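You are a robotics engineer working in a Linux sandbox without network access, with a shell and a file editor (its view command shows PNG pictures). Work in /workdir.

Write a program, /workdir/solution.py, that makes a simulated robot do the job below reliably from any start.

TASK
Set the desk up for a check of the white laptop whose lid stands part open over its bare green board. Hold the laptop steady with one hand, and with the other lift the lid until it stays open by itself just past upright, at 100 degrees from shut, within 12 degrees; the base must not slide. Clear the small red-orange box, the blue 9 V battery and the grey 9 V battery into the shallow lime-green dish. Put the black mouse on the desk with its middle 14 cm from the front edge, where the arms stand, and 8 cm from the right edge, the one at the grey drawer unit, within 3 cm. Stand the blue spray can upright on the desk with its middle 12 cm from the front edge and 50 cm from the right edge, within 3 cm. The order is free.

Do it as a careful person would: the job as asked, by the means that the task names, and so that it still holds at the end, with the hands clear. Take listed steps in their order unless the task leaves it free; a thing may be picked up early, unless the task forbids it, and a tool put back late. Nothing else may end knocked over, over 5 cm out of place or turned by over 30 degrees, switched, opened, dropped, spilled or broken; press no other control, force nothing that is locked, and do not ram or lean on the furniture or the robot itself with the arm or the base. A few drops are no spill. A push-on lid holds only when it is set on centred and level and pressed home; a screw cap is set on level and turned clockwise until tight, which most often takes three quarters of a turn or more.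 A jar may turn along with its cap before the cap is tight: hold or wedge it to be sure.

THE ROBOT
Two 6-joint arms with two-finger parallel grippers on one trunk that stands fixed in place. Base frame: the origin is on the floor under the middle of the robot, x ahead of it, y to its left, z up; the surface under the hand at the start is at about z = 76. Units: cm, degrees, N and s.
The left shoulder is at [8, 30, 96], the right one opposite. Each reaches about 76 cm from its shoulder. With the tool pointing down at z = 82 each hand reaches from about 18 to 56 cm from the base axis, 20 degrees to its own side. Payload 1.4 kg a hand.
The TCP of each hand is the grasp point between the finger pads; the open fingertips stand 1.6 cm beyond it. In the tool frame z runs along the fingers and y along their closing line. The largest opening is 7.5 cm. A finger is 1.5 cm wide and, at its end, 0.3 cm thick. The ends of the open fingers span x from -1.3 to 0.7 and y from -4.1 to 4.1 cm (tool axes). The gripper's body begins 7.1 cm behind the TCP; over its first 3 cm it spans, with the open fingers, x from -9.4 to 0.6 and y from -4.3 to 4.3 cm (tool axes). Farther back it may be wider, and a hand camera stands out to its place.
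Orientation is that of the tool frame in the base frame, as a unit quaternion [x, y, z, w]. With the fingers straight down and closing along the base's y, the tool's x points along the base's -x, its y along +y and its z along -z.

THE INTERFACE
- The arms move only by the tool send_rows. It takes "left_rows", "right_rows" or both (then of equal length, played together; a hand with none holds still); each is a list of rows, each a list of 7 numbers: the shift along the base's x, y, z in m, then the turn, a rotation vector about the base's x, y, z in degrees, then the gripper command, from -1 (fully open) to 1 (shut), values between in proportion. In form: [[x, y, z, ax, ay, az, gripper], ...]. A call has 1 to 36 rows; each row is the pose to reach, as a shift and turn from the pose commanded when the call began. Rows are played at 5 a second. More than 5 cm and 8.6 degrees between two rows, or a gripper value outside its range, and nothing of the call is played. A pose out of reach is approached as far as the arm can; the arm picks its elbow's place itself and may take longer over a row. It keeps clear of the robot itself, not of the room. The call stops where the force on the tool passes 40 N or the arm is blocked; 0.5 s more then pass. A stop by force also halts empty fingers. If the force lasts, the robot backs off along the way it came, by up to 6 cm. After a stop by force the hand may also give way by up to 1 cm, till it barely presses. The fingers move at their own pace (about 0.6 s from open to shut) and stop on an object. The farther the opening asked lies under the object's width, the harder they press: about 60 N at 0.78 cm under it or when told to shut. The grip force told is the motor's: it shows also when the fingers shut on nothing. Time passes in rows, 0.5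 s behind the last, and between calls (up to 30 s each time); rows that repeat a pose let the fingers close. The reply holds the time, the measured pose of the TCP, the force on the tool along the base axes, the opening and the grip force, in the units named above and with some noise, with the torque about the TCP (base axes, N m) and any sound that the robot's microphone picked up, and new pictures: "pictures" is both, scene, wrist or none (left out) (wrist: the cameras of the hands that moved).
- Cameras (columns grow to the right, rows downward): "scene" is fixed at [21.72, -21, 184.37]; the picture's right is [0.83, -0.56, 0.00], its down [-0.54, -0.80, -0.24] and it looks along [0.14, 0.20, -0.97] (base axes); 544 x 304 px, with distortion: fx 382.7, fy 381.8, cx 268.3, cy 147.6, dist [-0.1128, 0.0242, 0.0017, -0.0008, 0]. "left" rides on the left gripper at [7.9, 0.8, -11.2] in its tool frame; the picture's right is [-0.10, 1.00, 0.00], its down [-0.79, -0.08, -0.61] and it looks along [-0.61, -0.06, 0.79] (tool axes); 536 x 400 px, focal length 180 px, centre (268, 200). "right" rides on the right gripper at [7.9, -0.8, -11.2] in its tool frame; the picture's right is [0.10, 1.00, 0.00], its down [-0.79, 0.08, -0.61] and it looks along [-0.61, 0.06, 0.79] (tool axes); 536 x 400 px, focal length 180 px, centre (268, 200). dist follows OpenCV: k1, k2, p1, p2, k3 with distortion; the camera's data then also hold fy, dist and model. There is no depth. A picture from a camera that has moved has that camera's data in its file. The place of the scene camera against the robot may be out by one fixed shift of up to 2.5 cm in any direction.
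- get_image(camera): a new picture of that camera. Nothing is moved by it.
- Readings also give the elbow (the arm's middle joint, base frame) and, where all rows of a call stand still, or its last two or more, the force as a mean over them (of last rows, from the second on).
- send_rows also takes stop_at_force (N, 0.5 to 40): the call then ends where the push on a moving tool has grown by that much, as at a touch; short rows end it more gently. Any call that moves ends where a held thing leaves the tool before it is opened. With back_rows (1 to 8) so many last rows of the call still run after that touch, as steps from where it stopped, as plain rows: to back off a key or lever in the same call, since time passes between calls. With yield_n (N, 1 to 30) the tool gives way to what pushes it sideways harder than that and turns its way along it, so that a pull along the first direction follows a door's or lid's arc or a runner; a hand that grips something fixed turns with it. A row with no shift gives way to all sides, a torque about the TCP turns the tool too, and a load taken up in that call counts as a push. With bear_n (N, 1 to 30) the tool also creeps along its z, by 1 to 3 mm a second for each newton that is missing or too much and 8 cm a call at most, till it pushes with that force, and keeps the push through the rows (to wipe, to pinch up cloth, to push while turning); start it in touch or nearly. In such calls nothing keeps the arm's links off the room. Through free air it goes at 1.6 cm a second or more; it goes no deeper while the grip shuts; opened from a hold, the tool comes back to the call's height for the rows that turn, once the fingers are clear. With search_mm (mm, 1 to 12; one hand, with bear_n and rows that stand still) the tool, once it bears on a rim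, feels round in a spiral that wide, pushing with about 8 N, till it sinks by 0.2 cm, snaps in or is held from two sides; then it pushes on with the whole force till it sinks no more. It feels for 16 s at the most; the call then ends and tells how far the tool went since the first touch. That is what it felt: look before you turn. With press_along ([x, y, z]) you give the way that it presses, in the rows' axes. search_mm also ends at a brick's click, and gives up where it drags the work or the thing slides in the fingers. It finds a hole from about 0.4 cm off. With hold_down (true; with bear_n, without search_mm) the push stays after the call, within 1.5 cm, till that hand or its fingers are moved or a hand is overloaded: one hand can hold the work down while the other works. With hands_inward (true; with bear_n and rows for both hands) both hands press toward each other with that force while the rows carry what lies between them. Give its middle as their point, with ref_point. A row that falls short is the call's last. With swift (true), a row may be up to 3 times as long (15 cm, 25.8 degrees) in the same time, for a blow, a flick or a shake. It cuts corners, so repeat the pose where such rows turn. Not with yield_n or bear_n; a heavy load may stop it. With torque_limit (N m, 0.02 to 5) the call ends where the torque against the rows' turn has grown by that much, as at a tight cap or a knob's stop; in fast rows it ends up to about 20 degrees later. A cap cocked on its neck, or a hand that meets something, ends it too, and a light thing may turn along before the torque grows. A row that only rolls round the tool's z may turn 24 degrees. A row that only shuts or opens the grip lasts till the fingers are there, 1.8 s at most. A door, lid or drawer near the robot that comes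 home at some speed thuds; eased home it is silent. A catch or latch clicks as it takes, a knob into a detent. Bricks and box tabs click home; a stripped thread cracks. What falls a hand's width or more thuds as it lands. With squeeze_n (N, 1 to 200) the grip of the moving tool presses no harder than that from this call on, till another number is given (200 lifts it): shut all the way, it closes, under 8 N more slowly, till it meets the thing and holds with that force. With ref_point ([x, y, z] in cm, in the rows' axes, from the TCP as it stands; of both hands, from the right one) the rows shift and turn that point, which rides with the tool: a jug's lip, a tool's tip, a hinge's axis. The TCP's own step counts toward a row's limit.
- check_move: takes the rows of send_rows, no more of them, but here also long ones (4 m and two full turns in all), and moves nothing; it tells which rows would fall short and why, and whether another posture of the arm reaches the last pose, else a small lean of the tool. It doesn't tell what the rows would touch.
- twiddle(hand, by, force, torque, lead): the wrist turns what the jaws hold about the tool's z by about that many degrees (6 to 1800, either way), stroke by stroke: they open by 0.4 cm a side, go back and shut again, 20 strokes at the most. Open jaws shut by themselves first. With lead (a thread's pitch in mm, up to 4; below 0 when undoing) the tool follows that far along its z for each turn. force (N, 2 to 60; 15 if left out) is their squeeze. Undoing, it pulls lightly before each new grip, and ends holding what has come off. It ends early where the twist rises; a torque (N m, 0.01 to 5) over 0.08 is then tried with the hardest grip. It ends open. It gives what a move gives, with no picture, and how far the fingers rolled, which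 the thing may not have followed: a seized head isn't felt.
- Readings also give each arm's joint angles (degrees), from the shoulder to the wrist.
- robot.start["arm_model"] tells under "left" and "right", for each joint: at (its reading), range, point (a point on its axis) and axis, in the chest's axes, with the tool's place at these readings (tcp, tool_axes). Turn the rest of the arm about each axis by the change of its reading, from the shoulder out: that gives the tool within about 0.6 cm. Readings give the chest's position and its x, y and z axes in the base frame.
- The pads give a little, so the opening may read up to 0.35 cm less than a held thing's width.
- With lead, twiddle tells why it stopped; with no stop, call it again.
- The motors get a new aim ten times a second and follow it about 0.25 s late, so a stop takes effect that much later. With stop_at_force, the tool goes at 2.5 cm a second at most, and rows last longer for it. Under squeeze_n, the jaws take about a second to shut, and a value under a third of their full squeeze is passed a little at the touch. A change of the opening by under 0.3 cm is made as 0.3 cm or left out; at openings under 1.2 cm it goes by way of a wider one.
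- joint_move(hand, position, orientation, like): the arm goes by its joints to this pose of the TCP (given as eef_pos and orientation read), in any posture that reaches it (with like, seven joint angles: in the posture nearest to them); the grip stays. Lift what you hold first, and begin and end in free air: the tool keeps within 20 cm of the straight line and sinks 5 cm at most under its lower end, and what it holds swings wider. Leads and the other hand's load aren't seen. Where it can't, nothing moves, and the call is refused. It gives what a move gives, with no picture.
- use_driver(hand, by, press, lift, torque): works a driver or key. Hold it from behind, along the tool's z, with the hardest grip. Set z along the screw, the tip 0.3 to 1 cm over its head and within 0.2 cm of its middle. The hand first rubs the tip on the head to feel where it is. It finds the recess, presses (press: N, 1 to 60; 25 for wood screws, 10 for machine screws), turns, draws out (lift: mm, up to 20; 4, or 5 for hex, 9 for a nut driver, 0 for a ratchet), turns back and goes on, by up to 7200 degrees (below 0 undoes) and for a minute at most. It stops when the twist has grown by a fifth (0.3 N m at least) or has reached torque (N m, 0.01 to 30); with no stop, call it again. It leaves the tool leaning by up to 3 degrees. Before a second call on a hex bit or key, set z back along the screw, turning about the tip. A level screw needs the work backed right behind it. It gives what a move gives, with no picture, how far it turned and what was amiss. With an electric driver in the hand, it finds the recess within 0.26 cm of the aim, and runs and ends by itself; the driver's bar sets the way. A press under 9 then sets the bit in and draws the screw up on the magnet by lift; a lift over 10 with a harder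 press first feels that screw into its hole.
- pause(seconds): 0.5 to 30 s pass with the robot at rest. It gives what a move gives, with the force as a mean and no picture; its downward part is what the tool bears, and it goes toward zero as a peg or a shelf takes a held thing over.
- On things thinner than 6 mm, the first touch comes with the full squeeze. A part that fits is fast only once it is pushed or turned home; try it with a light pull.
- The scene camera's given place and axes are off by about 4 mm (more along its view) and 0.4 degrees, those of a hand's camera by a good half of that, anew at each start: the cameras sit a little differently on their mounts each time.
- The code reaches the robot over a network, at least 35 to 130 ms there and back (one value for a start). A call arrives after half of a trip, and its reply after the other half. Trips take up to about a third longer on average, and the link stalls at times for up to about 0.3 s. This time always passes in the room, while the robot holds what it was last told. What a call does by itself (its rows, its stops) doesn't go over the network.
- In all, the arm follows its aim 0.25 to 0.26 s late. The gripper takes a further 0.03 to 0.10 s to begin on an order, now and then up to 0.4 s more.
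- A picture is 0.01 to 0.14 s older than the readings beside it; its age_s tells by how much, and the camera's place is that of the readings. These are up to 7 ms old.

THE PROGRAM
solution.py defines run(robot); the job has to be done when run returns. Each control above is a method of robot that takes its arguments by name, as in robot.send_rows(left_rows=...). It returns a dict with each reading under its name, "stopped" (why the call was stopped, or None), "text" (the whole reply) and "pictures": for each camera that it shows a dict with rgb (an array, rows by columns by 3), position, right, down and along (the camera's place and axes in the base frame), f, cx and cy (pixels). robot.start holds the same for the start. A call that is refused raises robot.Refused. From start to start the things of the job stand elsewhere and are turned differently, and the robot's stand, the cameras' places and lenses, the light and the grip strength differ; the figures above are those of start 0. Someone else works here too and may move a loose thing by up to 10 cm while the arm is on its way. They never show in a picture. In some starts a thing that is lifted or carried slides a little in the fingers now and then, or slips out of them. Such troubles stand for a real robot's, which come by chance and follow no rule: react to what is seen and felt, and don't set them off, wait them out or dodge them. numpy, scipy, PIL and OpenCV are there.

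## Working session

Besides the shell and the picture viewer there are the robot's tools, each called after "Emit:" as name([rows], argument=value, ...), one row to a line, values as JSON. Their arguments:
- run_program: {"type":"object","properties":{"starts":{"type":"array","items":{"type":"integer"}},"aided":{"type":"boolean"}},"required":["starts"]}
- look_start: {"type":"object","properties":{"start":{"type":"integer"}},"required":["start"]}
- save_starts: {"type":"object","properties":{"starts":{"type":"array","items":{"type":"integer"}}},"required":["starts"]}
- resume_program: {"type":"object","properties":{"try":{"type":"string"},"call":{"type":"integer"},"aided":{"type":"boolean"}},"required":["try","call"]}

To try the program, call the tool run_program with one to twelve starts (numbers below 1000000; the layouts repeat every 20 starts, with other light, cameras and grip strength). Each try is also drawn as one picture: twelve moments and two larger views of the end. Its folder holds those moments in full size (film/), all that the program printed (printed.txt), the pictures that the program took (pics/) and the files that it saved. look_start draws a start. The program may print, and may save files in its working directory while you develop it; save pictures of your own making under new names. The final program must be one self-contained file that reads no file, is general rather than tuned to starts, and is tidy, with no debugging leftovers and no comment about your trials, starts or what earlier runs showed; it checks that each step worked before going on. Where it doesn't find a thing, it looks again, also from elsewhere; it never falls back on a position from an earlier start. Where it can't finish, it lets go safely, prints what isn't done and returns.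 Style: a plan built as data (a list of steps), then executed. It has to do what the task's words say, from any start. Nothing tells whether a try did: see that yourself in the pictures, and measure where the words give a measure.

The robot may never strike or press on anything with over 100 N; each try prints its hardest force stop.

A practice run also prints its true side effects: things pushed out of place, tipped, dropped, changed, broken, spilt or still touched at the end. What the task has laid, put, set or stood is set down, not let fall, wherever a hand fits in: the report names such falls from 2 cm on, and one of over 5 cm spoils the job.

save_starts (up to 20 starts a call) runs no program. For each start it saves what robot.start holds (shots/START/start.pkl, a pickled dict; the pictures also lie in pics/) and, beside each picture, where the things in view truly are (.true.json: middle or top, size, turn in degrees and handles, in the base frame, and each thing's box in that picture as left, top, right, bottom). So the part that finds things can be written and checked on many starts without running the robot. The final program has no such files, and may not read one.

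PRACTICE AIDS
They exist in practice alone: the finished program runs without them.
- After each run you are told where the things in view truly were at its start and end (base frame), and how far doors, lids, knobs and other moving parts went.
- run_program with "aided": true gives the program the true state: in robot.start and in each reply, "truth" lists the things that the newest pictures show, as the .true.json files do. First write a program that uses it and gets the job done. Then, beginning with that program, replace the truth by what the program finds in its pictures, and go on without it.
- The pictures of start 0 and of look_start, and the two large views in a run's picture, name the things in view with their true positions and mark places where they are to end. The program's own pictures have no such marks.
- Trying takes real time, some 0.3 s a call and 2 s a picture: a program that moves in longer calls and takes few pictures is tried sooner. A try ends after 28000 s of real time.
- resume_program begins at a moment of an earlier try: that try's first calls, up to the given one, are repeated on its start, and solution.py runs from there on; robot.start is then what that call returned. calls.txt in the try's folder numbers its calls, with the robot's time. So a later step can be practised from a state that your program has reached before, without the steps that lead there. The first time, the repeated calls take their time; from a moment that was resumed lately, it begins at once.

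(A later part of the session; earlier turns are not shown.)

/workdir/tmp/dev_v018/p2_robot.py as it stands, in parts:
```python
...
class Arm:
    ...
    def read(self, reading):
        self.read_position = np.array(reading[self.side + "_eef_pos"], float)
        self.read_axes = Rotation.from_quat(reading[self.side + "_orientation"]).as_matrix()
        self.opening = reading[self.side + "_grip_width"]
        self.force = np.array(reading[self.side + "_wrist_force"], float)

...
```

```bash
cd /workdir; cat dev/p5_motion.py dev/p6_grips.py
```

```text
# ---------------------------------------------------------------- finding room for the arms

MIN_SLACK = 4.0
# The soft joints press by aiming beyond what they touch; much farther, and the arm counts as blocked.
LONGEST_LEAD = 8.3


def trace(waypoints, step, turn_step=5.5):
    """Poses along straight lines through the waypoints, without the first one."""
    poses = []
    for a, b in zip(waypoints, waypoints[1:]):
        count = int(np.ceil(max(np.linalg.norm((b - a)[:3]) / step,
                                np.abs((b - a)[3:]).sum() / turn_step, 1)))
        poses.append(a + (b - a) * np.arange(1, count + 1)[:, None] / count)
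    return np.vstack(poses)


def unwound(arm, poses):
    """The same poses, with the yaw counted the way that the wrist can turn."""
    poses = np.array(poses, float)
    azimuth = arm.linkage.azimuth(poses[..., :3], tool_axes(poses))
    poses[..., 3] = azimuth + wrap(poses[..., 3] - azimuth)
    return poses


def scattered_poses(ends, count=500):
    """Poses straight above the two ends, and others strewn between and round them."""
    random = np.random.default_rng(0)
    mix = random.uniform(0, 1, (count, 2)).repeat(3, axis=1)
    spread = random.uniform(0.2, 1, (count, 1)) * [11, 11, 0, 40, 12, 0]
    poses = ends[0] + (ends[1] - ends[0]) * mix + random.normal(0, 1, (count, 6)) * spread
    poses = raised(poses, random.choice([0, 0, 0, 0.7, 1.4, 3, 6, 10, 14], count))
    return np.vstack([raised(end, np.array([0.7, 1.4, 3, 6, 10])) for end in ends] + [poses])


def cheapest_way(nodes, climb_cost, passable):
    """The nodes that lead from the first to the second, trying only the steps that matter."""
    steps = nodes[:, None] - nodes
    lengths = np.linalg.norm(steps[..., :3], axis=-1) + np.abs(steps[..., 3:]).sum(-1) / 12
    climbs = np.maximum(nodes[:, 2] - nodes[:2, 2].max(), 0)
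    costs = (2 + lengths ** 1.15) * (1 + climb_cost * np.maximum.outer(climbs, climbs))
    passed = set()
    for _ in range(1500):
        before = dijkstra(costs, indices=1, return_predecessors=True)[1]
        if before[0] < 0:
            break
        way = [0]
        while way[-1] != 1:
            way.append(before[way[-1]])
        for a, b in zip(way, way[1:]):
            if (a, b) not in passed and not passable(nodes[a], nodes[b]):
                costs[a, b] = costs[b, a] = np.inf
                break
            passed.add((a, b))
        else:
            return nodes[way[1:]]
    return None


class Room:
    """Tells how freely an arm moves among the given solids and beside the other arm."""

    def __init__(self, arm, other, solids):
        self.arm = arm
        self.solids = solids
        self.other = other.balls()[2 * len(FINGER)::2]
        foot = cylinder(5.5, (-10, 5)).carried(arm.linkage.base, np.eye(3))
        self.robot = TRUNK + [foot]

    def slack(self, poses):
        return self.arm.linkage.slack(self.arm.joints(poses))

    def gaps(self, poses, balls):
        """The smallest distance to anything, for each pose; only the fingers may near the desk top."""
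        readings = self.arm.as_read(poses)
        hand = placed_balls(balls, poses[:, :3], tool_axes(poses))
        links = self.arm.linkage.balls(self.arm.linkage.joints(*readings))
        coarse = np.concatenate([hand[:, ::4], links], 1)
        apart = (np.linalg.norm(coarse[:, :, None, :3] - self.other[:, :3], axis=-1)
                 - coarse[:, :, None, 3] - self.other[:, 3]).min((1, 2))
        bulk = hand[:, 2 * len(FINGER):]
        # The robot keeps clear of its own body by its readings, however far these are out.
        as_read = gaps(placed_balls(balls, *readings), self.robot) - 0.2
        return np.minimum.reduce([gaps(hand, self.solids + self.robot), gaps(links, self.solids), as_read,
                                  apart - 2, (bulk[..., 2] - bulk[..., 3]).min(1) - DESK_Z])

    def route(self, goal, balls, wanted, ground=None):
        """Waypoints to the goal that keep the wanted distance from everything, or as much as can be.

        With a ground, which tells how far points lie inside it, the way stays low and over it.
        """
        ends = unwound(self.arm, [self.arm.pose(), goal])
        end_gaps, least_slack = self.gaps(ends, balls), min(MIN_SLACK, *self.slack(ends)) - 1.5
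        least_ground = ground and min(2.5, *ground(ends[:, :3])) - 0.3

        def free(poses, distance):
            from_ends = np.linalg.norm((poses[:, None] - ends) * [1, 1, 1, 0.1, 0.1, 0.1], axis=-1)
            needed = np.minimum(distance, (end_gaps - 0.2 + 0.15 * from_ends).min(1))
            fine = (self.gaps(poses, balls) >= needed) & (self.slack(poses) >= least_slack)
            return fine & (ground(poses[:, :3]) >= least_ground) if ground else fine

        if free(trace(ends, 1.5), wanted).all():
            return ends[1:]
        for distance in (wanted, 0.5 * wanted):
            nodes = scattered_poses(ends)
            nodes = np.vstack([ends, nodes[free(nodes, distance)][:250]])
            way = cheapest_way(nodes, 0.6 if ground else 0.02,
                               lambda a, b: free(trace([a, b], 1.5), distance).all())
            if way is not None:
                return way
        raise Trouble(f"there is no free way for the {self.arm.side} hand")


# ---------------------------------------------------------------- driving the arms

class Drive:
    """Sends true tool poses to the robot as rows, and keeps the arms' readings."""

    def __init__(self, robot):
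        self.robot = robot
        self.arms = {side: Arm(side, robot.start) for side in ("left", "right")}

    def other(self, arm):
        return self.arms["right" if arm.side == "left" else "left"]

    def send(self, arm, aims, **options):
        """Takes the joints' aims on from the first row, which is where they are now."""
        positions, axes = arm.linkage.tool(aims)
        turns = Rotation.from_matrix(axes[1:] @ axes[0].T).as_rotvec(degrees=True)
        grip = np.full(len(turns), np.clip(1 - 2 * arm.jaws / FULL_OPENING, -1, 1))
        rows = np.c_[(positions[1:] - positions[0]) / 100, turns, grip].tolist()
        try:
            reply = self.robot.send_rows(**{arm.side + "_rows": rows}, **options)
        except self.robot.Refused as refusal:
            raise Trouble(f"a move was refused: {refusal}") from refusal
        for each in self.arms.values():
            each.read(reply)
        if arm.held and not arm.holds():
            raise Trouble(f"the {arm.held.name} has slipped out of the fingers")
        return reply["stopped"]

    def follow(self, arm, waypoints, step):
        """Moves through the waypoints; returns why it stopped short, or None."""
        poses = trace(unwound(arm, [arm.pose(), *waypoints]), step)
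        poses = np.vstack([poses, poses[-1]])
        for part in np.array_split(poses, np.ceil(len(poses) / 36)):
            joints, drags = np.vstack([arm.joints(), arm.joints(part)]), [arm.drag]
            for change in np.diff(joints, axis=0):
                drags.append(np.clip(drags[-1] + 3 * change, -JOINT_DRAG, JOINT_DRAG))
            stopped = self.send(arm, joints + drags)
            arm.drag = np.clip(joints[-1] + drags[-1] - arm.joints()[0], -JOINT_DRAG, JOINT_DRAG)
            if stopped:
                return stopped
        return None

    def move(self, arm, waypoints, step=3.0, within=None):
        """Moves through free air, and makes up for the soft joints where it has to be exact."""
        for _ in range(4):
            stopped = self.follow(arm, waypoints, step)
            if stopped:
                raise Trouble(stopped)
            waypoints = waypoints[-1:]
            miss = np.linalg.norm((arm.pose() - waypoints[0])[:3] * [1, 1, 0.6])
            if miss < (within or 1.5):
                return
        if miss > 1.5:
            raise Trouble(f"the {arm.side} hand stays {miss:.1f} cm short of its aim")

    def lower(self, arm, pose, passes=1):
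        """Goes slowly down to a pose; returns how far above it the hand stays."""
        for _ in range(passes):
            stopped = self.follow(arm, [pose], 0.7)
            miss = arm.pose()[:3] - pose[:3]
            if stopped or miss[2] > 1.0 or np.linalg.norm(miss) < 0.3:
                break
        return miss[2]

    def set_jaws(self, arm, opening, rows=4, **options):
        arm.jaws = opening
        self.send(arm, arm.joints().repeat(rows + 1, axis=0), **options)

    @contextmanager
    def pressing(self, arm, point, force):
        """Keeps a point of the tool pressed on what it touches, with the force or as near as can be."""
        joints, touch = arm.joints(), arm.read_position
        lead = arm.linkage.wind_up(joints, point, force)
        lead *= min(1, LONGEST_LEAD / np.linalg.norm(arm.linkage.tool(joints + lead)[0] - touch))
        if self.send(arm, joints + np.outer(np.r_[np.linspace(0, 1, 9), 1], lead)):
            raise Trouble("the press was stopped")
        pressed = arm.read_position
        try:
            if np.linalg.norm(pressed - touch) > 1.5:
                raise Trouble("the pressing hand finds no firm support")
            yield
        finally:
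            for share in (1, 0.75, 0.5, 0.25):
                if self.send(arm, joints + np.outer(share - np.linspace(0, 0.25, 3), lead)):
                    break
                if arm.read_position[2] > pressed[2] + 0.7:
                    break


# ---------------------------------------------------------------- choosing grips and places

PITCHES = np.arange(-40, 41, 10.0)
SPINS = turn("Z", np.arange(0, 360, 15.0))
PINCH_POINT = np.array([-0.3, 0.0, 0.4])
FINGER_ROOM = (3.4, 2.2, 1.3)
TRAVEL_Z = 91.5


@dataclass
class Grip:
    """A tool pose round a thing, and the pose above it where the open fingers are clear of it."""
    arm: Arm
    pose: np.ndarray
    above: np.ndarray
    opening: float
    merit: float
    width: float = 0.0


def closing_ways(thing):
    """For each width at which a thing can be pinched squarely, the yaws of the tool that do it."""
    body = thing.solids()[0]
    if thing.name == CAN and thing.upright:
        return [(body.size[0], np.arange(0, 360, 15))]
    across = zip(body.axes.T, body.size)
    if thing.name == CAN:
        across = [(np.cross(body.axes[:, 2], [0, 0, 1]), body.size[0])]
    return [(size, np.degrees(np.arctan2(axis[1], axis[0])) + [-90, 90])
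            for axis, size in across if abs(axis[2]) < 0.5 and size < 5]


def grip_points(thing):
    """Where a thing may be pinched, the best place first."""
    floor, top = thing.heights()
    foot = np.r_[thing.middle[:2], floor]
    if thing.name == MOUSE:
        return foot + np.outer([0, -0.6, 0.6, -1.2, 1.2], thing.axes[:, 1])
    if thing.name == CAN and not thing.upright:
        return foot + [0, 0, 2.3] + np.outer([1.5, 3, 0], thing.axes[:, 2])
    height = top - floor
    heights = [6.5, 7.7] if height > 6 else [2.7, 3.9] if height > 4.7 else [min(height, 2.3)]
    return foot + np.outer(heights, [0, 0, 1])


def carry_height(name):
    """Things are carried as low as they can be; the small ones have to clear the dish's rim."""
    return 1.7 if name in (MOUSE, CAN) else 3.7


def finger_depths(poses):
    """How far the fingers reach below the TCP."""
    return -(tool_axes(poses)[:, 2] @ FINGER[:, :3].T - FINGER[:, 3]).min(1)


def clear_above(poses, thing):
    """The poses raised till the fingers are above the thing."""
    return raised(poses, thing.hulls()[0][:, 2].max() + 0.9 + finger_depths(poses) - poses[:, 2])


def along_columns(poses, above, measure):
    """The least of a measure on each straight way between a pose and the one above it."""
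    columns = np.linspace(poses, above, 4, axis=1)
    return measure(columns.reshape(-1, 6)).reshape(-1, 4).min(1)


def worth(values, least, enough):
    """More is better up to a point; less than the least is no good at all."""
    return np.where(values < least, -np.inf, np.minimum(values, enough))


def reach_merits(room, poses, above):
    """Prefers poses well within reach and in the camera's sight, and the one that the hand is over."""
    change = poses - room.arm.pose()
    angles = np.abs(wrap(change[:, 3:])).sum(1)
    sight_lines = np.linspace(above[:, :3] + tool_axes(above) @ HAND_CAMERA, poses[:, :3], 8)
    return (0.08 * worth(along_columns(poses, above, room.slack), MIN_SLACK, 20) - 0.004 * angles
            - 0.9 * ramp(np.hypot(*change.T[:2]) / 2 + angles / 20, 0.3, 1)
            - 1.2 * ramp(TRUNK[0].distance(sight_lines).min(0), 0.8, -0.4))


def room_merits(room, poses, above, opening):
    """Prefers poses that leave the open hand room on its way down and up."""
    return 2 * worth(along_columns(poses, above, lambda p: room.gaps(p, hand_balls(opening))), 0.3, 1.4)


def finger_merits(thing, poses, above, opening, least=0.5):
    """Prefers poses that leave room between the open hand and the thing itself."""
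    def to_thing(column):
        return gaps(placed_balls(hand_balls(opening), column[:, :3], tool_axes(column)), thing.solids())
    return 1.5 * worth(along_columns(poses, above, to_thing), least, 1.6)


def openings(width):
    return sorted({min(width + spare, FULL_OPENING) for spare in FINGER_ROOM})


def possible_grips(room, thing):
    """All ways for the room's arm to take the thing."""
    floor, points, grips = thing.heights()[0], grip_points(thing), []
    ways = closing_ways(thing)
    for width, yaws in ways:
        poses = np.array([(*point, yaw, pitch, 0) for point, yaw, pitch in product(points, yaws, PITCHES)])
        merits = (-0.7 * np.linalg.norm(poses[:, :3] - points[0], axis=1)
                  - 0.03 * np.abs(poses[:, 4] - 5) - 0.3 * (width - min(way[0] for way in ways)))
        poses[:, :2] -= (tool_axes(poses) @ PINCH_POINT)[:, :2]
        poses[:, 2] = np.maximum(poses[:, 2], floor + 0.3 + finger_depths(poses))
        above = clear_above(poses, thing)
        merits += reach_merits(room, poses, above)
        poses, above, merits = (part[merits > -np.inf] for part in (poses, above, merits))
        if len(poses):
            totals = np.array([merits + room_merits(room, poses, above, opening)
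                               + finger_merits(thing, poses, above, opening) for opening in openings(width)])
            grips += [Grip(room.arm, poses[k], above[k], openings(width)[best], totals[best, k], width)
                      for k, best in enumerate(totals.argmax(0)) if totals[best, k] > -np.inf]
    return grips


def set_down_axes(thing):
    """The can is stood up; anything else is set down as it stood."""
    return np.eye(3) if thing.name == CAN else levelled(thing.axes)


def best_release(room, held, width, rest, spots, merits):
    """The best way to set a held thing down, resting as given, on one of the spots; or None."""
    thing = resting(held.name, 0, 0, rest, 0)
    axes = thing.axes @ held.axes.T
    position = thing.position - axes @ held.position
    upon = tool_pose(position, axes)[None]
    over = clear_above(upon, thing)
    poses = (tool_pose(SPINS @ position, SPINS @ axes) + np.c_[spots, 0 * spots][:, None]).reshape(-1, 6)
    above = raised(poses, max(over[0, 2] - upon[0, 2], carry_height(held.name)))
    apart = gaps(placed_balls(held.balls(), poses[:, :3], tool_axes(poses)), room.solids + room.robot)
    merits = merits.repeat(len(SPINS)) + reach_merits(room, poses, above) + 3 * worth(apart, 0.3, 1.3)
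    chosen = np.argsort(-merits)[:min(250, (merits > -np.inf).sum())]
    if not len(chosen):
        return None
    poses, above = poses[chosen], above[chosen]
    totals = np.array([merits[chosen] + room_merits(room, poses, above, opening)
                       + finger_merits(thing, upon, over, opening, -np.inf) for opening in openings(width)])
    best, k = np.unravel_index(totals.argmax(), totals.shape)
    if totals[best, k] == -np.inf:
        return None
    return Grip(room.arm, poses[k], above[k], openings(width)[best], totals[best, k], width)


def overhead(room, pose):
    """The pose taken up to travel height, and drawn in as far as it needs to be."""
    inward = -heading(room.arm.linkage.azimuth(pose[:3], tool_axes(pose)))
    backs = np.arange(0, 17, 2.0)
    poses = raised(pose, max(TRAVEL_Z - pose[2], 0)) + np.outer(backs, np.r_[inward, 0, 0, 0])
    merits = (np.minimum(room.slack(poses), MIN_SLACK + 2) - 0.05 * backs
              + np.minimum(room.gaps(poses, hand_balls(FULL_OPENING)), 1.0))
    return poses[merits.argmax()]


# Points on the shut fingers, in the tool frame, and on the laptop's front rim, in its frame.
HOLDING_TIP, LIFTING_TIP = np.array([-0.2, 0, FINGERTIP]), np.array([-0.9, 0, 1.5])
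HOLD_INSET, HOLD_HEIGHT, LIFT_RADIUS = 1.5, 1.4, 16.0


def holding_pose(room, laptop):
    """A pose whose shut fingers rest just inside the front rim of the base."""
    poses, merits = [], []
    for side, tilt in product((3, 6, 0), (16, 20, 24, 28, 36)):
        point = laptop.at([HOLD_INSET - BASE_DEPTH / 2, side, HOLD_HEIGHT])
        azimuth = room.arm.linkage.azimuth(point, FINGERS_DOWN)
        axes = turn("ZYZ", azimuth, -tilt, 90) @ FINGERS_DOWN
        poses.append(tool_pose(point - axes @ HOLDING_TIP, axes))
        merits.append(-0.1 * abs(side - 3) - 0.05 * tilt)
    poses = np.array(poses)
    merits = (merits + 0.2 * worth(along_columns(poses, raised(poses, 4), room.slack), MIN_SLACK, 10)
              + room_merits(room, poses, raised(poses, 4), 0))
    if merits.max() == -np.inf:
        raise Trouble("there is no room to hold the laptop")
    return poses[merits.argmax()]


def lifting_arc(room, laptop, angles):
    """Poses for the shut fingers: just short of the lid's edge, then under it at each of the angles."""
    angles = np.r_[angles[0], angles]
    local = np.tile([-LIFT_RADIUS, 0, 0], (len(angles), 1))
    local[0, 2] = -3
    arcs, merits = [], []
    for side, slant, pitch in product((-4, -6, -9), (25, 15, 35), (80, 70)):
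        points = laptop.at(HINGE + [0, side, 0] + (turn("Y", angles) @ local[..., None])[..., 0])
        pose = np.array([0, 0, 0, laptop.yaw + slant, pitch, 0])
        arcs.append(pose + np.c_[points - tool_axes(pose) @ LIFTING_TIP, 0 * points])
        merits.append(0.2 * worth(room.slack(arcs[-1]).min(), MIN_SLACK, 10)
                      + worth(room.gaps(arcs[-1], hand_balls(0)).min(), 0, 2)
                      - 0.1 * abs(side + 4) - 0.02 * abs(slant - 25) - 0.05 * (80 - pitch))
    if max(merits) == -np.inf:
        raise Trouble("there is no room to lift the lid")
    return arcs[np.argmax(merits)]
```

```bash
cd /workdir; cat dev/p7_job.py dev/debug.py
```

```text
# ---------------------------------------------------------------- what the hands can do

# Where the left hand stands to look over the desk; the right hand stands opposite.
VANTAGES = np.array([(31, 35, 100, -58, 30, 0), (33, 22, 100, -25, 15, 0), (38, 19, 98, -85, 10, 0)], float)
MIRROR = {"left": np.ones(6), "right": np.array([1, -1, 1, -1, 1, -1])}
SQUEEZE, HOLD_FORCE = 35, 15
LOOKS, LEG = 8, 4


def alike(pose, other):
    change = pose - other
    return np.linalg.norm(change[:3]) < 1.2 and np.abs(wrap(change[3:])).sum() < 12


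class Hands:
    """The robot's skills. Each one raises Trouble when its checks fail."""

    def __init__(self, robot):
        self.drive = Drive(robot)
        self.arms = list(self.drive.arms.values())
        self.eyes = Eyes(robot, self.arms)
        self.failed_grips = []

    def room(self, arm, without=None):
        return Room(arm, self.drive.other(arm), self.eyes.solids(without))

    def travel(self, arm, goal, within=None):
        """Moves an empty hand round all that is known; slowly, and closer by, to an exact goal."""
        route = self.room(arm).route(goal, hand_balls(max(arm.jaws, arm.opening)), 1.2 if within else 2.5)
        self.drive.move(arm, route, 2.0 if within else 3.0, within)

    def withdraw(self, arm):
        """Takes an empty hand straight up from among the things."""
        pose = arm.pose()
        if pose[2] < TRAVEL_Z - 1.5:
            pose = raised(pose, min(TRAVEL_Z - pose[2], 4))
            self.drive.follow(arm, [pose, overhead(self.room(arm), pose)], 1.5)

    def park(self, arm, vantage=VANTAGES[0]):
        goal, pose = vantage * MIRROR[arm.side], arm.pose()
        if self.eyes.desk is None:
            self.drive.move(arm, [raised(pose, 5), np.r_[min(pose[0], 34), pose[1], 100, 0, 10, 0], goal])
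        elif np.linalg.norm((goal - pose) * [1, 1, 1, 0.3, 0.3, 0.3]) > 4:
            self.withdraw(arm)
            self.travel(arm, goal)

    def survey(self):
        """Measures everything, from further vantages if something is not found."""
        self.eyes.missing = set(COLOURS)
        for vantage in VANTAGES:
            for arm in self.arms:
                self.park(arm, vantage)
            self.eyes.missing &= self.eyes.update(self.eyes.all_views(), self.eyes.missing)
            if not self.eyes.missing:
                break
        for arm in self.arms:
            self.park(arm)

    def choose_grip(self, step, arms, count):
        """The best of the grips with which the step's thing can also be set down as asked."""
        thing, best, best_merit = self.eyes.things[step.name], None, -np.inf
        for arm in arms:
            room, tried = self.room(arm, step.name), 0
            grips = possible_grips(room, thing)
            for grip in grips:
                grip.merit -= 2 * sum(alike(grip.pose, pose) for pose in self.failed_grips)
            for grip in sorted(grips, key=lambda grip: -grip.merit)[:60]:
                held = thing.seen_from(grip.pose[:3], tool_axes(grip.pose))
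                release = best_release(room, held, grip.width, set_down_axes(thing), *step.spots(self.eyes))
                if release and grip.merit + release.merit > best_merit:
                    best, best_merit = grip, grip.merit + release.merit
                tried += release is not None
                if tried == count:
                    break
        if best is None:
            raise Trouble(f"there is no room to take the {step.name} and set it down")
        return best

    def pick(self, step):
        """Shuts a hand on the step's thing; returns the arm that holds it."""
        grip = self.choose_grip(step, self.arms, 3)
        arm = grip.arm
        try:
            arm.jaws = grip.opening
            self.travel(arm, overhead(self.room(arm), grip.above))
            for look in range(LOOKS):
                moved = step.name in self.eyes.glance(arm, [step.name])
                grip = self.choose_grip(step, [arm], 2)
                arm.jaws = grip.opening
                ready = alike(arm.pose(), grip.above) or (look > 3 and not moved)
                self.travel(arm, grip.above, within=0.3 if ready else 0.6)
                if ready:
                    self.close_on(step.name, grip)
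                    return arm
            raise Trouble(f"the {step.name} does not stay in its place")
        except Trouble:
            self.failed_grips.append(grip.pose)
            raise

    def close_on(self, name, grip):
        arm = grip.arm
        if self.drive.lower(arm, grip.pose, passes=2) > 0.8:
            raise Trouble(f"the fingers do not get down round the {name}")
        self.drive.set_jaws(arm, 0, rows=6, squeeze_n=SQUEEZE)
        if abs(arm.opening - grip.width) > 0.7:
            found = arm.opening
            self.eyes.things[name].turn_scores = 0
            self.drive.set_jaws(arm, grip.opening)
            raise Trouble(f"the fingers shut to {found:.1f} cm on the {name}, not {grip.width}")
        arm.take(self.eyes.things.pop(name), grip.width)
        self.eyes.measure_grip(arm)

    def hoist(self, arm):
        """Lifts the load to its carrying height, and again if it slides down in the fingers."""
        for _ in range(4):
            lift = DESK_Z + carry_height(arm.held.name) - arm.load().heights()[0]
            if abs(lift) < 0.6:
                return
            self.drive.move(arm, [raised(arm.pose(), lift)], 1.0, within=0.5)
            self.eyes.glance(arm)

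    def carry(self, arm, goal, watched):
        """Carries the load in short legs, till it is there or a look shows that something has moved."""
        balls = np.vstack([hand_balls(arm.opening), arm.held.balls()])
        route = self.room(arm).route(goal, balls, 1.4, self.eyes.ground)
        poses = trace(unwound(arm, [arm.pose(), *route]), 1.0)
        for leg in np.array_split(poses, np.ceil(len(poses) / LEG)):
            self.drive.move(arm, leg, 1.5)
            moved = self.eyes.glance(arm, watched)
            if moved:
                break
        return moved

    def place(self, arm, find_spots, watched):
        """Carries the held thing low over the desk and sets it down on the best of the spots."""
        name, rest = arm.held.name, set_down_axes(arm.load())
        touches, chases = [], 0
        self.hoist(arm)
        for _ in range(LOOKS):
            spots, merits = find_spots(self.eyes)
            merits = merits + 2 * worth(self.eyes.ground(spots), 1.5, 3.5)
            for place, _ in touches:
                merits = merits - 3 * ramp(np.hypot(*(spots - place).T[:2]), 4, 0)
            release = best_release(self.room(arm), arm.held, arm.held_width, rest, spots, merits)
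            if release is None:
                raise Trouble(f"there is no room to set the {name} down")
            over = raised(release.pose, DESK_Z + carry_height(name) - spots[0, 2])
            moved = self.carry(arm, over, watched)
            chases += not moved.isdisjoint(watched)
            if chases > 2:
                raise Trouble(f"the place for the {name} keeps moving")
            if not moved:
                self.drive.move(arm, [over], 1.0, within=0.3)
                doubt = 0.2 + 0.25 * abs(arm.slid)
                early = self.drive.lower(arm, raised(release.pose, -doubt)) - doubt
                # A load that lands early by as much in two places has slid down in the fingers.
                if early < 0.8 or any(abs(early - height) < 0.5 for _, height in touches):
                    return self.let_go(arm, release.opening, release.above)
                touches.append((arm.load().middle, early))
            self.hoist(arm)
        raise Trouble(f"the {name} does not get to its place")

    def let_go(self, arm, opening, above):
        self.forget_load(arm)
        self.drive.set_jaws(arm, opening, rows=5)
        self.drive.follow(arm, [above], 0.8)

    def forget_load(self, arm):
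        load, arm.held = arm.load(), None
        floor = DESK_Z + DISH_FLOOR * (DISH in self.eyes.things and in_dish(load.middle, self.eyes.things[DISH]))
        self.eyes.things[load.name] = resting(load.name, *load.middle[:2], levelled(load.axes), floor)

    def free(self, arm):
        """Sets down whatever the hand still holds, on the nearest free spot, and opens the hand."""
        if arm.held and arm.holds():
            load, desk = arm.load(), self.eyes.desk
            spots = np.array([desk.point(*place) for place in product(range(4, 30, 3), range(5, 70, 3))])
            away = np.linalg.norm(spots - load.middle, axis=1)
            nearest = np.argsort(away)[:60]
            attempt(self.place, arm, lambda eyes: (spots[nearest], -0.2 * away[nearest]), [])
        if arm.held and arm.holds():
            attempt(self.drive.follow, arm, [raised(arm.pose(), DESK_Z - arm.load().heights()[0])], 0.6)
        if arm.held:
            self.let_go(arm, min(arm.held_width + 2.4, FULL_OPENING), raised(arm.pose(), 3))

    def rest_on_base(self, arm):
        """Sets the shut fingers down just inside the front rim of the laptop's base."""
        laptop, room = self.eyes.things[LAPTOP], self.room(arm, LAPTOP)
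        room.solids.append(laptop.solids()[1])
        pose = holding_pose(room, laptop)
        self.travel(arm, overhead(room, pose))
        self.eyes.glance(arm)
        self.travel(arm, raised(pose, 3), within=0.5)
        self.eyes.glance(arm)
        if np.linalg.norm(self.eyes.things[LAPTOP].middle - laptop.middle) > 1:
            raise Trouble("the laptop has been moved")
        self.drive.move(arm, [raised(pose, 1.5)], 0.8, within=0.3)
        if self.drive.lower(arm, raised(pose, -0.3), passes=2) > 1.5:
            raise Trouble("the hand does not get down on the laptop's base")

    def lift_lid(self, arm, angle):
        """Pushes the lid up to short of the angle, then on by as much as the scene camera asks."""
        laptop = self.eyes.things[LAPTOP]
        angles = np.arange(laptop.lid, angle + 7, 2)
        start, *arc = lifting_arc(self.room(arm, LAPTOP), laptop, angles)
        back = np.r_[-8 * heading(start[3]), 0, 0, 0]
        self.travel(arm, start + back)
        try:
            self.drive.move(arm, [start], 1.5, within=0.4)
            reached, aim = 0, angle - 10
            while reached < len(arc):
                end = max(np.searchsorted(angles, aim), reached + 1)
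                self.drive.move(arm, arc[reached:end], 0.7, within=1.0)
                short = angle - lid_angle(laptop, [self.eyes.scene_view()])
                if short < 3:
                    break
                reached, aim = end, angles[end - 1] + min(short, 10)
        finally:
            self.drive.follow(arm, [arm.pose() + back], 1.5)

    def open_lid(self, angle):
        holder, lifter = self.arms
        for arm in self.arms:
            self.drive.set_jaws(arm, 0, rows=2, squeeze_n=20)
        self.rest_on_base(holder)
        # The press leans a little toward the front, against the push on the lid.
        press = self.eyes.things[LAPTOP].axes @ [-0.12, 0, -1] * HOLD_FORCE
        with self.drive.pressing(holder, HOLDING_TIP, press):
            self.lift_lid(lifter, angle)
        self.drive.follow(holder, [raised(holder.pose(), 3)], 0.8)
        self.park(lifter)


# ---------------------------------------------------------------- the plan

class Move:
    """A step that takes a thing and sets it down on one of its spots."""
    watched = []

    def ease(self, hands):
        try:
            return hands.choose_grip(self, hands.arms, 3).merit
        except Trouble:
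            return -np.inf

    def do(self, hands):
        hands.place(hands.pick(self), self.spots, self.watched)


@dataclass
class IntoDish(Move):
    name: str
    watched = [DISH]

    def __str__(self):
        return f"put the {self.name} into the dish"

    def spots(self, eyes):
        """The spots far from what is in the dish, or else from its middle, leave the most room."""
        dish = eyes.things[DISH]
        spots = dish.at(list(product(np.linspace(-4.4, 4.4, 17), np.linspace(-2.4, 2.4, 5), [DISH_FLOOR])))
        taken = [thing.middle for thing in eyes.others(self.name)
                 if thing is not dish and in_dish(thing.middle, dish)] or [dish.middle]
        return spots, 1.2 * np.linalg.norm((spots[:, None] - taken)[..., :2], axis=-1).min(1)

    def done(self, eyes):
        return in_dish(eyes.things[self.name].middle, eyes.things[DISH], DISH_WALL)


@dataclass
class OnDesk(Move):
    name: str
    from_front: float
    from_right: float

    def __str__(self):
        return f"stand the {self.name} {self.from_front} cm from the front and {self.from_right} cm from the right"

    def spots(self, eyes):
        offsets = np.array([reach * heading(angle) for reach in (0.7, 1.4) for angle in range(0, 360, 45)]
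                           + [np.zeros(3)])
        return eyes.desk.point(self.from_front, self.from_right) + offsets, -2.5 * np.linalg.norm(offsets, axis=1)

    def done(self, eyes):
        thing = eyes.things[self.name]
        miss = eyes.desk.measure(thing.middle) - [self.from_front, self.from_right]
        return thing.upright and np.linalg.norm(miss) < 2.0


@dataclass
class LidOpen:
    name: str
    angle: float
    watched = []

    def __str__(self):
        return f"hold the {self.name} and lift its lid to {self.angle} degrees"

    def ease(self, hands):
        """The lid waits till nothing else that can be done stands in the hands' way."""
        return -5.0

    def do(self, hands):
        if hands.eyes.things[self.name].lid > self.angle:
            raise Trouble("the lid stands too far back")
        hands.open_lid(self.angle)

    def done(self, eyes):
        return abs(eyes.things[self.name].lid - self.angle) <= 8


PLAN = [
    IntoDish(BOX),
    IntoDish(BLUE_CELL),
    IntoDish(GREY_CELL),
    OnDesk(MOUSE, from_front=14, from_right=8),
    OnDesk(CAN, from_front=12, from_right=50),
    LidOpen(LAPTOP, angle=100),
]
TRIES, EASY = 6, 4.4


def in_sight(step, eyes):
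    return eyes.missing.isdisjoint([step.name, *step.watched])


def next_step(steps, hands):
    """The first step that leaves the hand ample room; failing that, the one that leaves it most."""
    eases = []
    for step in steps:
        eases.append(step.ease(hands))
        if eases[-1] >= EASY:
            break
    return steps[np.argmax(eases)]


def run(robot):
    hands = Hands(robot)
    eyes, tries = hands.eyes, Counter()
    attempt(hands.survey)
    while steps := [step for step in PLAN
                    if tries[step.name] < TRIES and in_sight(step, eyes) and not step.done(eyes)]:
        step = next_step(steps, hands)
        tries[step.name] += 1
        print("Step:", step)
        attempt(step.do, hands)
        for arm in hands.arms:
            attempt(hands.free, arm)
        attempt(hands.survey)
    for step in PLAN:
        print("Done:" if in_sight(step, eyes) and step.done(eyes) else "NOT done:", step)


# ================================================================ DEBUG HARNESS (not in the final file)
import pickle, time, traceback, copy as _copy
np.set_printoptions(precision=2,suppress=True,linewidth=220)
_NAMES={'small orange box':BOX,'wireless mouse':MOUSE,'green parts dish':DISH,'contact cleaner can':CAN,'opened laptop':LAPTOP}
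class Spy:
    def __init__(s,robot): s.r=robot; s.start=robot.start; s.Refused=robot.Refused; s.log=[('start',{},robot.start)]; s.truth=robot.start.get('truth',[]); s.clock=0; s.pic=0
    def __getattr__(s,n):
        def f(**kw):
            r=getattr(s.r,n)(**kw); s.log.append((n,kw,r)); s.clock=r.get('clock',s.clock)
            if r.get('pictures'): s.truth=r.get('truth',[]); s.fresh.extend(s.truth)
            if r.get('stopped'): print('   STOPPED',len(s.log)-1,r['stopped'][:200])
            if n=='send_rows':
                for k in r:
                    if 'sound' in k or 'heard' in k: print('   SOUND',len(s.log)-1,k,r[k])
            return r
        return f
SPY=None; SNAP=[]
def _tag(): return f'[{len(SPY.log)-1:3d} t={SPY.clock:5.1f}]'
def _true(name,near):
    c=[x for x in SPY.fresh if (_NAMES.get(x['name'])==name or (x['name']=='9 V battery' and name in(BLUE_CELL,GREY_CELL))) and 'centre' in x]
    return min(c[::-1],key=lambda x:np.linalg.norm(np.array(x['centre'])-near).round(1)) if c else None
_update=Eyes.update
def _u(self,views,wanted):
    old=dict(self.things); t0=time.time()
    SNAP.append(dict(call=len(SPY.log)-1,views=[(v.position,v.axes,np.packbits(v.hidden)) for v in views],wanted=list(wanted),things={n:(t.position,t.axes,t.lid) for n,t in old.items()},desk=(self.desk.corner,self.desk.yaw)))
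    m=_update(self,views,wanted); o=''
    for n,t in self.things.items():
        if t is not old.get(n):
            o+=f' | {n[:4]} {t.middle[0]:.1f},{t.middle[1]:.1f} {t.yaw:.0f}'+('' if t.upright else ' LY')+(f' lid {t.lid:.0f}' if n==LAPTOP else '')+('' if n in wanted else ' !MOVED')
            x=_true(n,t.middle)
            if x: e=t.middle-x['centre']; o+=f' (e {e[0]:.1f},{e[1]:.1f} {wrap(t.yaw-x["yaw"]-{LAPTOP:90,CAN:180}.get(n,0),360 if n==CAN else 180):.0f})'
    if o or m or not any(a.held for a in self.arms): print(_tag(),'look',len(views),o,'MISSING %s'%m if m else '',f'{time.time()-t0:.1f}s')
    SPY.fresh=[]
    return m
Eyes.update=_u
_align=align
def align(*a):
    c=_align(*a)
    if c is None: print(_tag(),'  ALIGN FAILED')
    elif np.linalg.norm(c[:3])>1.0 or np.linalg.norm(c[3:])>3: print(_tag(),'  align',c)
    return c
_choose=Hands.choose_grip
def _c(self,*a):
    t0=time.time(); g=_choose(self,*a); print(_tag(),'  grip',g.arm.side,g.pose.round(1),'open',round(g.opening,1),'merit',round(g.merit,1),f'{time.time()-t0:.1f}s'); return g
Hands.choose_grip=_c
_lower=Drive.lower
def _l(self,arm,pose,**k):
    a=arm.pose()-pose; n=len(SPY.log); r=_lower(self,arm,pose,**k); e=arm.pose()-pose; e[3:]=wrap(e[3:])
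    print(_tag(),'  lower',arm.side,pose.round(1),'from',a[:2].round(2),'miss',e.round(2),'calls',len(SPY.log)-n,'F',arm.force); return r
Drive.lower=_l
_jaws=Drive.set_jaws
def _j(self,arm,opening,**k):
    r=_jaws(self,arm,opening,**k)
    if PICS and arm.pose()[2]<86: SPY.get_image(camera=arm.side)
    print(_tag(),'  jaws',arm.side,round(opening,1),'->',arm.opening); return r
Drive.set_jaws=_j
_route=Room.route
def _r(self,*a):
    t0=time.time(); r=_route(self,*a)
    if len(r)>1 or time.time()-t0>1: print(_tag(),'  route',self.arm.side,self.arm.pose().round(0),*[p.round(0) for p in r],f'{time.time()-t0:.1f}s')
    return r
Room.route=_r
_send=Drive.send
def _se(self,arm,*a,**k):
    r=_send(self,arm,*a,**k)
    if __import__('sys')._getframe(1).f_code.co_name=='pressing': print(_tag(),'  lean',arm.pose().round(1),arm.force)
    return r
Drive.send=_se
_allv=Eyes.all_views
def _av(self):
    new=self.desk is None; v=_allv(self)
    if new: print('desk',self.desk,'shift',self.scene_shift,[(a.shift_error,a.wrist_error) for a in self.arms])
    return v
Eyes.all_views=_av
_ls=Eyes.load_shift
def _lsh(self,arm,view,shifts):
    r=_ls(self,arm,view,shifts); load=arm.load(); x=_true(load.name,load.middle)
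    LOADS.append(dict(call=len(SPY.log)-1,view=(view.position,view.axes,np.packbits(view.hidden)),load=(load.name,load.position,load.axes),r=r,things={n:(t.position,t.axes,t.lid) for n,t in self.things.items()},desk=(self.desk.corner,self.desk.yaw),true=x and x['centre']))
    e=(load.middle+[0,0,.8*(load.name==CAN)]-x['centre']).round(1) if x else None
    print(_tag(),'  load',load.name[:4],'shift',r.round(2),'model-true',e,'bottom %.1f'%(load.heights()[0]-DESK_Z),'w',arm.opening)
    return r
Eyes.load_shift=_lsh
LOADS=[]
PICS=False
_run=run
def run(robot):
    global SPY
    SPY=Spy(robot); SPY.fresh=[]; t0=time.time()
    try: _run(SPY)
    except Exception: traceback.print_exc(file=__import__('sys').stdout)
    finally:
        print('END',_tag(),f'real {time.time()-t0:.0f}s')
        pickle.dump((SPY.log,SNAP),open('log.pkl','wb')); pickle.dump(LOADS,open('loads.pkl','wb'))
_run2=run
def run(robot):
    import builtins,sys,io
    out=sys.stdout; buf=io.StringIO(); sys.stdout=buf
    try: _run2(robot)
    finally:
        sys.stdout=out; t=buf.getvalue(); open('debug.txt','w').write(t)
        print('\n'.join(l[:150] for l in t.split('\n') if l.startswith(('Trouble','NOT','END','Trace','  File')) or 'Error' in l))
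```

```bash
cd /workdir; ls runs | tail -20; for d in runs/019*/ ; do echo $d; done; grep -h -A3 "lower left" runs/019*/debug.txt 2>/dev/null | head -0; cat tmp/ed.py; cat tmp/calls.py
```

```text
017_start5
017_start7
018_start10
018_start11
018_start12
018_start2
018_start20
018_start6
018_start8
018_start9
019_start11
019_start13
019_start14
019_start16
019_start17
019_start18
019_start19
019_start21
019_start35
019_start9
runs/019_start11/
runs/019_start13/
runs/019_start14/
runs/019_start16/
runs/019_start17/
runs/019_start18/
runs/019_start19/
runs/019_start21/
runs/019_start35/
runs/019_start9/
import os; os.chdir('/workdir')
def sub(f,a,b,n=1):
    s=open(f).read(); assert s.count(a)>=1,(f,a); open(f,'w').write(s.replace(a,b,n))
def between(f,a,b,new):
    s=open(f).read(); i=s.index(a); j=s.index(b,i) if b else len(s); open(f,'w').write(s[:i]+new+s[j:])
P1,P2,P3,P4A,P4B,P4C,P5,P6,P7=('dev/p1_geometry.py','dev/p2_robot.py','dev/p3_things.py','dev/p4a_view.py','dev/p4b_find.py','dev/p4c_eyes.py','dev/p5_motion.py','dev/p6_grips.py','dev/p7_job.py')
from rp import *
run,a,b=sys.argv[1],int(sys.argv[2]),int(sys.argv[3]); L,S=replay(run); st=L[0][2]; ims=[]
for i in range(a,b+1):
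    n,kw,r=L[i]
    if n=='send_rows':
        s='left' if 'left_rows' in kw else 'right'; arm=Arm(s,st); arm.read(r); R=np.array(kw[s+'_rows'])
        print(i,s[0],f't={r["clock"]}',len(R),'d',(R[-1,:3]*100).round(1),'pose',arm.pose().round(1),'F',arm.force,'w',arm.opening,'J',r[s+'_joint angles'] if len(sys.argv)>4 else '',(r['stopped'] or '')[:60])
    else:
        for c,p in r['pictures'].items(): im=p['rgb'][...,::-1].copy(); cv2.putText(im,f'{i} {c}',(5,20),0,.6,(0,255,255),2); ims.append(im)
if ims: mont(ims,min(3,len(ims)),'a.png')
```

```bash
cd /workdir; for d in runs/019_*; do echo $d; grep -A40 "Step: hold" $d/debug.txt | grep -E "lower|lean" | head -3 | cut -c1-200; done; grep -n -A60 "Step: hold" runs/019_start21/debug.txt | cut -c1-200 | head -60
```

```text
runs/019_start11
[167 t=266.4]   lower left [ 49.1  -4.9  78.6  53.9   0.  -16. ] from [-0.07  0.24] miss [-0.11 -0.08 -0.15  0.01 -0.12  0.18] calls 1 F [-0.5  1.6  1.3]
[168 t=268.8]   lean [ 48.8  -4.9  77.7  53.9  -0.2 -15. ] [-1.3  1.9 10. ]
[175 t=284.6]   lean [ 48.9  -4.9  77.8  54.   -0.3 -15.4] [ 4.3 -3.3  8.3]
runs/019_start13
[159 t=256.6]   lower left [ 49.3 -10.6  78.6  49.8   0.  -24. ] from [ 0.13 -0.04] miss [ 0.05 -0.05  0.06  0.15 -0.08 -0.23] calls 2 F [-0.3 -0.5  1.2]
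[160 t=258.9]   lean [ 49.1 -10.4  78.1  49.9  -0.  -23.3] [-0.1  0.4 10.4]
[168 t=276.9]   lean [ 49.3 -10.5  78.2  49.8  -0.5 -23.3] [-4.7  3.8  8.3]
runs/019_start14
[177 t=274.3]   lower left [ 44.2  -5.2  78.6  50.7   0.  -16. ] from [ 0.05 -0.02] miss [-0.2   0.1  -0.29 -0.08  0.22  0.32] calls 2 F [-3.5  2.7  1. ]
[178 t=276.7]   lean [ 43.8  -4.8  77.9  50.3   0.7 -14.4] [ 1.5  0.3 12.8]
[187 t=294.3]   lean [ 43.9  -4.9  78.   50.4   0.6 -14.7] [ 0.7  0.8 10.1]
runs/019_start16
[173 t=260.5]   lower left [ 48.9 -10.1  78.6  49.9   0.  -20. ] from [-0.23 -0.03] miss [ 0.12 -0.12  0.03  0.3  -0.22 -0.24] calls 1 F [-0.5  0.4  1.5]
[174 t=262.9]   lean [ 48.6 -10.2  78.2  49.7  -0.6 -19.3] [ 4.  -2.8 11.7]
[182 t=280.6]   lean [ 48.7 -10.3  78.2  49.7  -0.9 -19.4] [-7.  8. 11.]
runs/019_start17
[187 t=285.6]   lower left [ 49.   -4.8  78.6  53.9   0.  -16. ] from [-0.01  0.  ] miss [ 0.06 -0.11  0.35 -0.13 -0.06 -0.1 ] calls 2 F [-5.5  5.3  2.9]
[188 t=288.0]   lean [ 48.7  -4.8  78.6  53.5   0.1 -14.9] [-1.4  3.1 14.2]
[197 t=305.7]   lean [ 48.8  -4.9  78.7  53.8  -0.2 -15.1] [-0.8  2.3 12.2]
runs/019_start18
[173 t=264.1]   lower left [ 49.2 -10.1  78.6  50.    0.  -20. ] from [-0.08  0.06] miss [ 0.01 -0.09 -0.16  0.04 -0.37 -0.01] calls 1 F [ 1.  -0.4  1.7]
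[174 t=266.5]   lean [ 48.9  -9.9  78.1  50.   -0.4 -18.8] [-5.8  4.6 12.6]
[187 t=287.8]   lean [ 49.  -10.1  78.2  49.8  -0.7 -19.3] [ 5.5 -4.  10.8]
runs/019_start19
[165 t=271.4]   lower left [ 49.5  -4.7  78.6  54.3   0.  -16. ] from [-0.08  0.08] miss [-0.11 -0.01 -0.27 -0.12  0.05  0.27] calls 1 F [-5.   3.9  2.8]
[166 t=273.8]   lean [ 49.1  -4.6  77.9  53.9  -0.2 -14.8] [-1.   0.4 12.6]
[175 t=291.3]   lean [ 49.1  -4.6  78.   53.9  -0.2 -14.8] [-5.   3.8  9.7]
runs/019_start21
[176 t=260.3]   lower left [ 53.8  -5.6  78.6  55.9   0.  -24. ] from [-0.14  0.12] miss [ 0.33 -0.24  1.07 -0.03  0.   -1.22] calls 1 F [ 1.1 -0.2  1. ]
[177 t=262.6]   lean [ 53.8  -5.5  78.   55.8   0.5 -23.4] [-3.3  2.2  8.9]
[178 t=263.6]   lean [ 53.9  -5.5  78.   56.    0.4 -23.9] [ 0.4 -0.3  7.8]
runs/019_start35
[166 t=256.4]   lower left [ 48.9  -9.8  78.6  50.1   0.  -16. ] from [-0.02  0.16] miss [-0.03 -0.04  0.14 -0.22  0.01 -0.25] calls 1 F [-3.3  3.1  0.8]
[167 t=258.8]   lean [ 48.5  -9.6  78.1  49.5  -0.1 -15.1] [ 3.3 -2.4 11. ]
[179 t=278.7]   lean [ 48.5  -9.6  78.1  49.6  -0.4 -15.2] [-4.5  3.7  7.6]
runs/019_start9
[175 t=266.5]   lower left [ 49.  -10.1  78.6  49.9   0.  -24. ] from [ 0.15 -0.04] miss [ 0.08 -0.07  0.02 -0.23 -0.17  0.05] calls 2 F [-4.4  2.6  1.6]
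[176 t=268.9]   lean [ 48.8  -9.9  78.4  49.6   0.4 -22.9] [ 0.4  1.8 13.3]
[187 t=287.6]   lean [ 48.8 -10.   78.5  49.5  -0.2 -23.3] [-5.7  4.6  8.4]
138:Step: hold the laptop and lift its lid to 100 degrees
139-[166 t=240.6]   jaws left 0 -> 0.0
140-[167 t=245.0]   jaws right 0 -> 0.0
141-[169 t=252.0]   align [-0.38 -1.61  0.47  0.89  0.6   0.2 ]
142-[169 t=252.0] look 1   0.1s
143-[171 t=254.3] look 1   0.1s
144-[176 t=260.3]   lower left [ 53.8  -5.6  78.6  55.9   0.  -24. ] from [-0.14  0.12] miss [ 0.33 -0.24  1.07 -0.03  0.   -1.22] calls 1 F [ 1.1 -0.2  1. ]
145-[177 t=262.6]   lean [ 53.8  -5.5  78.   55.8   0.5 -23.4] [-3.3  2.2  8.9]
146-[178 t=263.6]   lean [ 53.9  -5.5  78.   56.    0.4 -23.9] [ 0.4 -0.3  7.8]
147-[179 t=264.6]   lean [ 54.   -5.5  78.1  56.    0.1 -24.1] [-1.4  1.1  3.5]
148-[180 t=265.6]   lean [ 54.   -5.7  78.2  55.9   0.  -24.4] [10.1 -5.1  0.4]
149-[181 t=266.5]   lean [ 54.1  -5.8  78.3  55.9  -0.1 -24.5] [ 0.3 -0.9 -1.8]
150-Trouble: the pressing hand finds no firm support
151-[186 t=276.3]   align [-1.13  1.45 -0.46  0.04 -0.97  0.08]
152-[186 t=276.3] look 3  | lapt 61.6,-10.1 -10 lid 54 (e -0.1,-0.8 0) | dish 35.1,0.0 76 (e 0.3,-0.8 0) | red- 34.5,-3.5 70 (e 0.1,-0.5 -5) | grey 36.0,4.5 80 (e 0.0,-0.3 -1) | mous 39.2,-21.9 10 (e 
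153:Step: hold the laptop and lift its lid to 100 degrees
154-[187 t=279.0]   jaws left 0 -> 0.0
155-[188 t=279.9]   jaws right 0 -> 0.0
156-[190 t=286.9]   align [-0.5  -1.56  0.43  0.83  0.68  0.27]
157-[190 t=286.9] look 1   0.1s
158-[192 t=289.4] look 1   0.1s
159-[194 t=292.4]   lower left [ 53.8  -5.6  78.6  55.9   0.  -24. ] from [-0.1   0.03] miss [ 0.17 -0.07 -0.15  0.14  0.13 -0.09] calls 1 F [-2.4  2.   1.7]
160-[195 t=294.8]   lean [ 53.8  -5.5  77.9  56.4   0.5 -23.5] [-1.5  2.1 12.8]
161-[207 t=315.1]   lean [ 54.   -5.7  78.   56.3   0.1 -23.6] [ 5.6 -1.5  9.5]
162-[208 t=316.1]   lean [ 54.   -5.7  78.1  56.3  -0.  -24. ] [ 5.7 -2.   7.5]
163-[209 t=317.1]   lean [ 54.1  -5.7  78.1  56.3  -0.3 -24.2] [ 7.1 -3.1  3.1]
164-[210 t=318.0]   lean [ 54.1  -5.8  78.1  56.4  -0.3 -24.3] [-10.2   6.6   2.1]
165-[211 t=319.6]   route right [ 62. -19.  93.  15.  80.  -0.] [ 53. -23.  98.  23.  71.  -0.] [ 47. -25.  97.  26.  58.  -0.] [ 42. -28.  98.  51.  45.  -0.] [ 31. -35. 100.  58.  30.  -0.] 0.1s
166-[217 t=333.8]   align [-1.19  1.43 -0.39 -0.01 -0.97  0.08]
167-[217 t=333.8] look 3  | lapt 61.6,-10.1 -10 lid 98 (e 0.0,-0.9 0) | dish 35.1,0.0 76 (e 0.3,-0.8 0) | red- 34.5,-3.6 70 (e 0.1,-0.6 -5) | grey 36.1,4.3 85 (e 0.1,-0.5 4) | mous 39.2,-21.9 10 (e 0.
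168-Done: put the red-orange box into the dish
169-Done: put the blue battery into the dish
170-Done: put the grey battery into the dish
171-Done: stand the mouse 14 cm from the front and 8 cm from the right
172-Done: stand the spray can 12 cm from the front and 50 cm from the right
173-Done: hold the laptop and lift its lid to 100 degrees
174-END [217 t=333.8] real 449s
```

```bash
cd /workdir; cp -r dev tmp/dev_v019; for n in 100 105 110; do echo $n $(cat dev/p[1-7]*.py | awk -v n=$n 'length>n' | wc -l); done; awk 'length>105 {print FILENAME":"FNR": "$0}' dev/p[1-7]*.py; python3 -m pyflakes --version; python3 - <<'E'
import re,glob,ast,collections
src=''.join(open(f).read() for f in sorted(glob.glob('/workdir/dev/p[1-7]*.py')))
words=collections.Counter(re.findall(r'[A-Za-z_]\w*',src))
t=ast.parse(src)
names=set()
for n in ast.walk(t):
    if isinstance(n,(ast.FunctionDef,ast.ClassDef)): names.add(n.name)
    elif isinstance(n,ast.Name) and isinstance(n.ctx,ast.Store): names.add(n.id)
    elif isinstance(n,ast.Attribute) and isinstance(n.ctx,ast.Store): names.add(n.attr)
    elif isinstance(n,ast.arg): names.add(n.arg)
    elif isinstance(n,ast.alias): names.add(n.asname or n.name)
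print([n for n in names if words[n]<2])
# per-function unused locals/args
for f in ast.walk(t):
    if isinstance(f,ast.FunctionDef):
        st={n.id for n in ast.walk(f) if isinstance(n,ast.Name) and isinstance(n.ctx,ast.Store)}|{a.arg for a in f.args.args}
        ld={n.id for n in ast.walk(f) if isinstance(n,ast.Name) and isinstance(n.ctx,ast.Load)}
        u=st-ld-{'_','self'}
        if u: print(f.name,u)
E
```

```text
100 55
105 20
110 5
dev/p4a_view.py:46:         bent = np.stack([2 * p1 * x * y + p2 * (r + 2 * x * x), 2 * p2 * x * y + p1 * (r + 2 * y * y)], -1)
dev/p4b_find.py:52:             over_dish = ~grown(~view.outline([dish.hulls()[0] for dish in others if dish.name == DISH]), 3)
dev/p4b_find.py:96:         shape = ramp(body / judged, 0.3, 0.92) * ramp(apart, 0, 0.6) * ramp(max(seen - borne_out), 0.8, 0.55)
dev/p4b_find.py:216:         return laptop.at(HINGE + (points + [0, 0, LID_THICKNESS / 2]) @ turn("Y", angles).transpose(0, 2, 1))
dev/p4c_eyes.py:38:             arm.calibrate(position + change[:3], Rotation.from_rotvec(change[3:], degrees=True).as_matrix() @ axes)
dev/p4c_eyes.py:54:             self.scene_shift = np.mean([arm.read_position - arm.frame()[0] for arm in self.arms], 0) * [1, 1, 0]
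dev/p4c_eyes.py:126:         return [solid for thing in self.others(without) for solid in thing.solids()] + self.desk.furniture()
dev/p5_motion.py:86:         return np.minimum.reduce([gaps(hand, self.solids + self.robot), gaps(links, self.solids), as_read,
dev/p6_grips.py:105:         poses = np.array([(*point, yaw, pitch, 0) for point, yaw, pitch in product(points, yaws, PITCHES)])
dev/p6_grips.py:115:                                + finger_merits(thing, poses, above, opening) for opening in openings(width)])
dev/p6_grips.py:142:                        + finger_merits(thing, upon, over, opening, -np.inf) for opening in openings(width)])
dev/p7_job.py:6: VANTAGES = np.array([(31, 35, 100, -58, 30, 0), (33, 22, 100, -25, 15, 0), (38, 19, 98, -85, 10, 0)], float)
dev/p7_job.py:31:         route = self.room(arm).route(goal, hand_balls(max(arm.jaws, arm.opening)), 1.2 if within else 2.5)
dev/p7_job.py:44:             self.drive.move(arm, [raised(pose, 5), np.r_[min(pose[0], 34), pose[1], 100, 0, 10, 0], goal])
dev/p7_job.py:71:                 release = best_release(room, held, grip.width, set_down_axes(thing), *step.spots(self.eyes))
dev/p7_job.py:172:         floor = DESK_Z + DISH_FLOOR * (DISH in self.eyes.things and in_dish(load.middle, self.eyes.things[DISH]))
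dev/p7_job.py:263:         spots = dish.at(list(product(np.linspace(-4.4, 4.4, 17), np.linspace(-2.4, 2.4, 5), [DISH_FLOOR])))
dev/p7_job.py:279:         return f"stand the {self.name} {self.from_front} cm from the front and {self.from_right} cm from the right"
dev/p7_job.py:282:         offsets = np.array([reach * heading(angle) for reach in (0.7, 1.4) for angle in range(0, 360, 45)]
dev/p7_job.py:284:         return eyes.desk.point(self.from_front, self.from_right) + offsets, -2.5 * np.linalg.norm(offsets, axis=1)
['run']
ease {'hands'}
python3.13: No module named pyflakes
```

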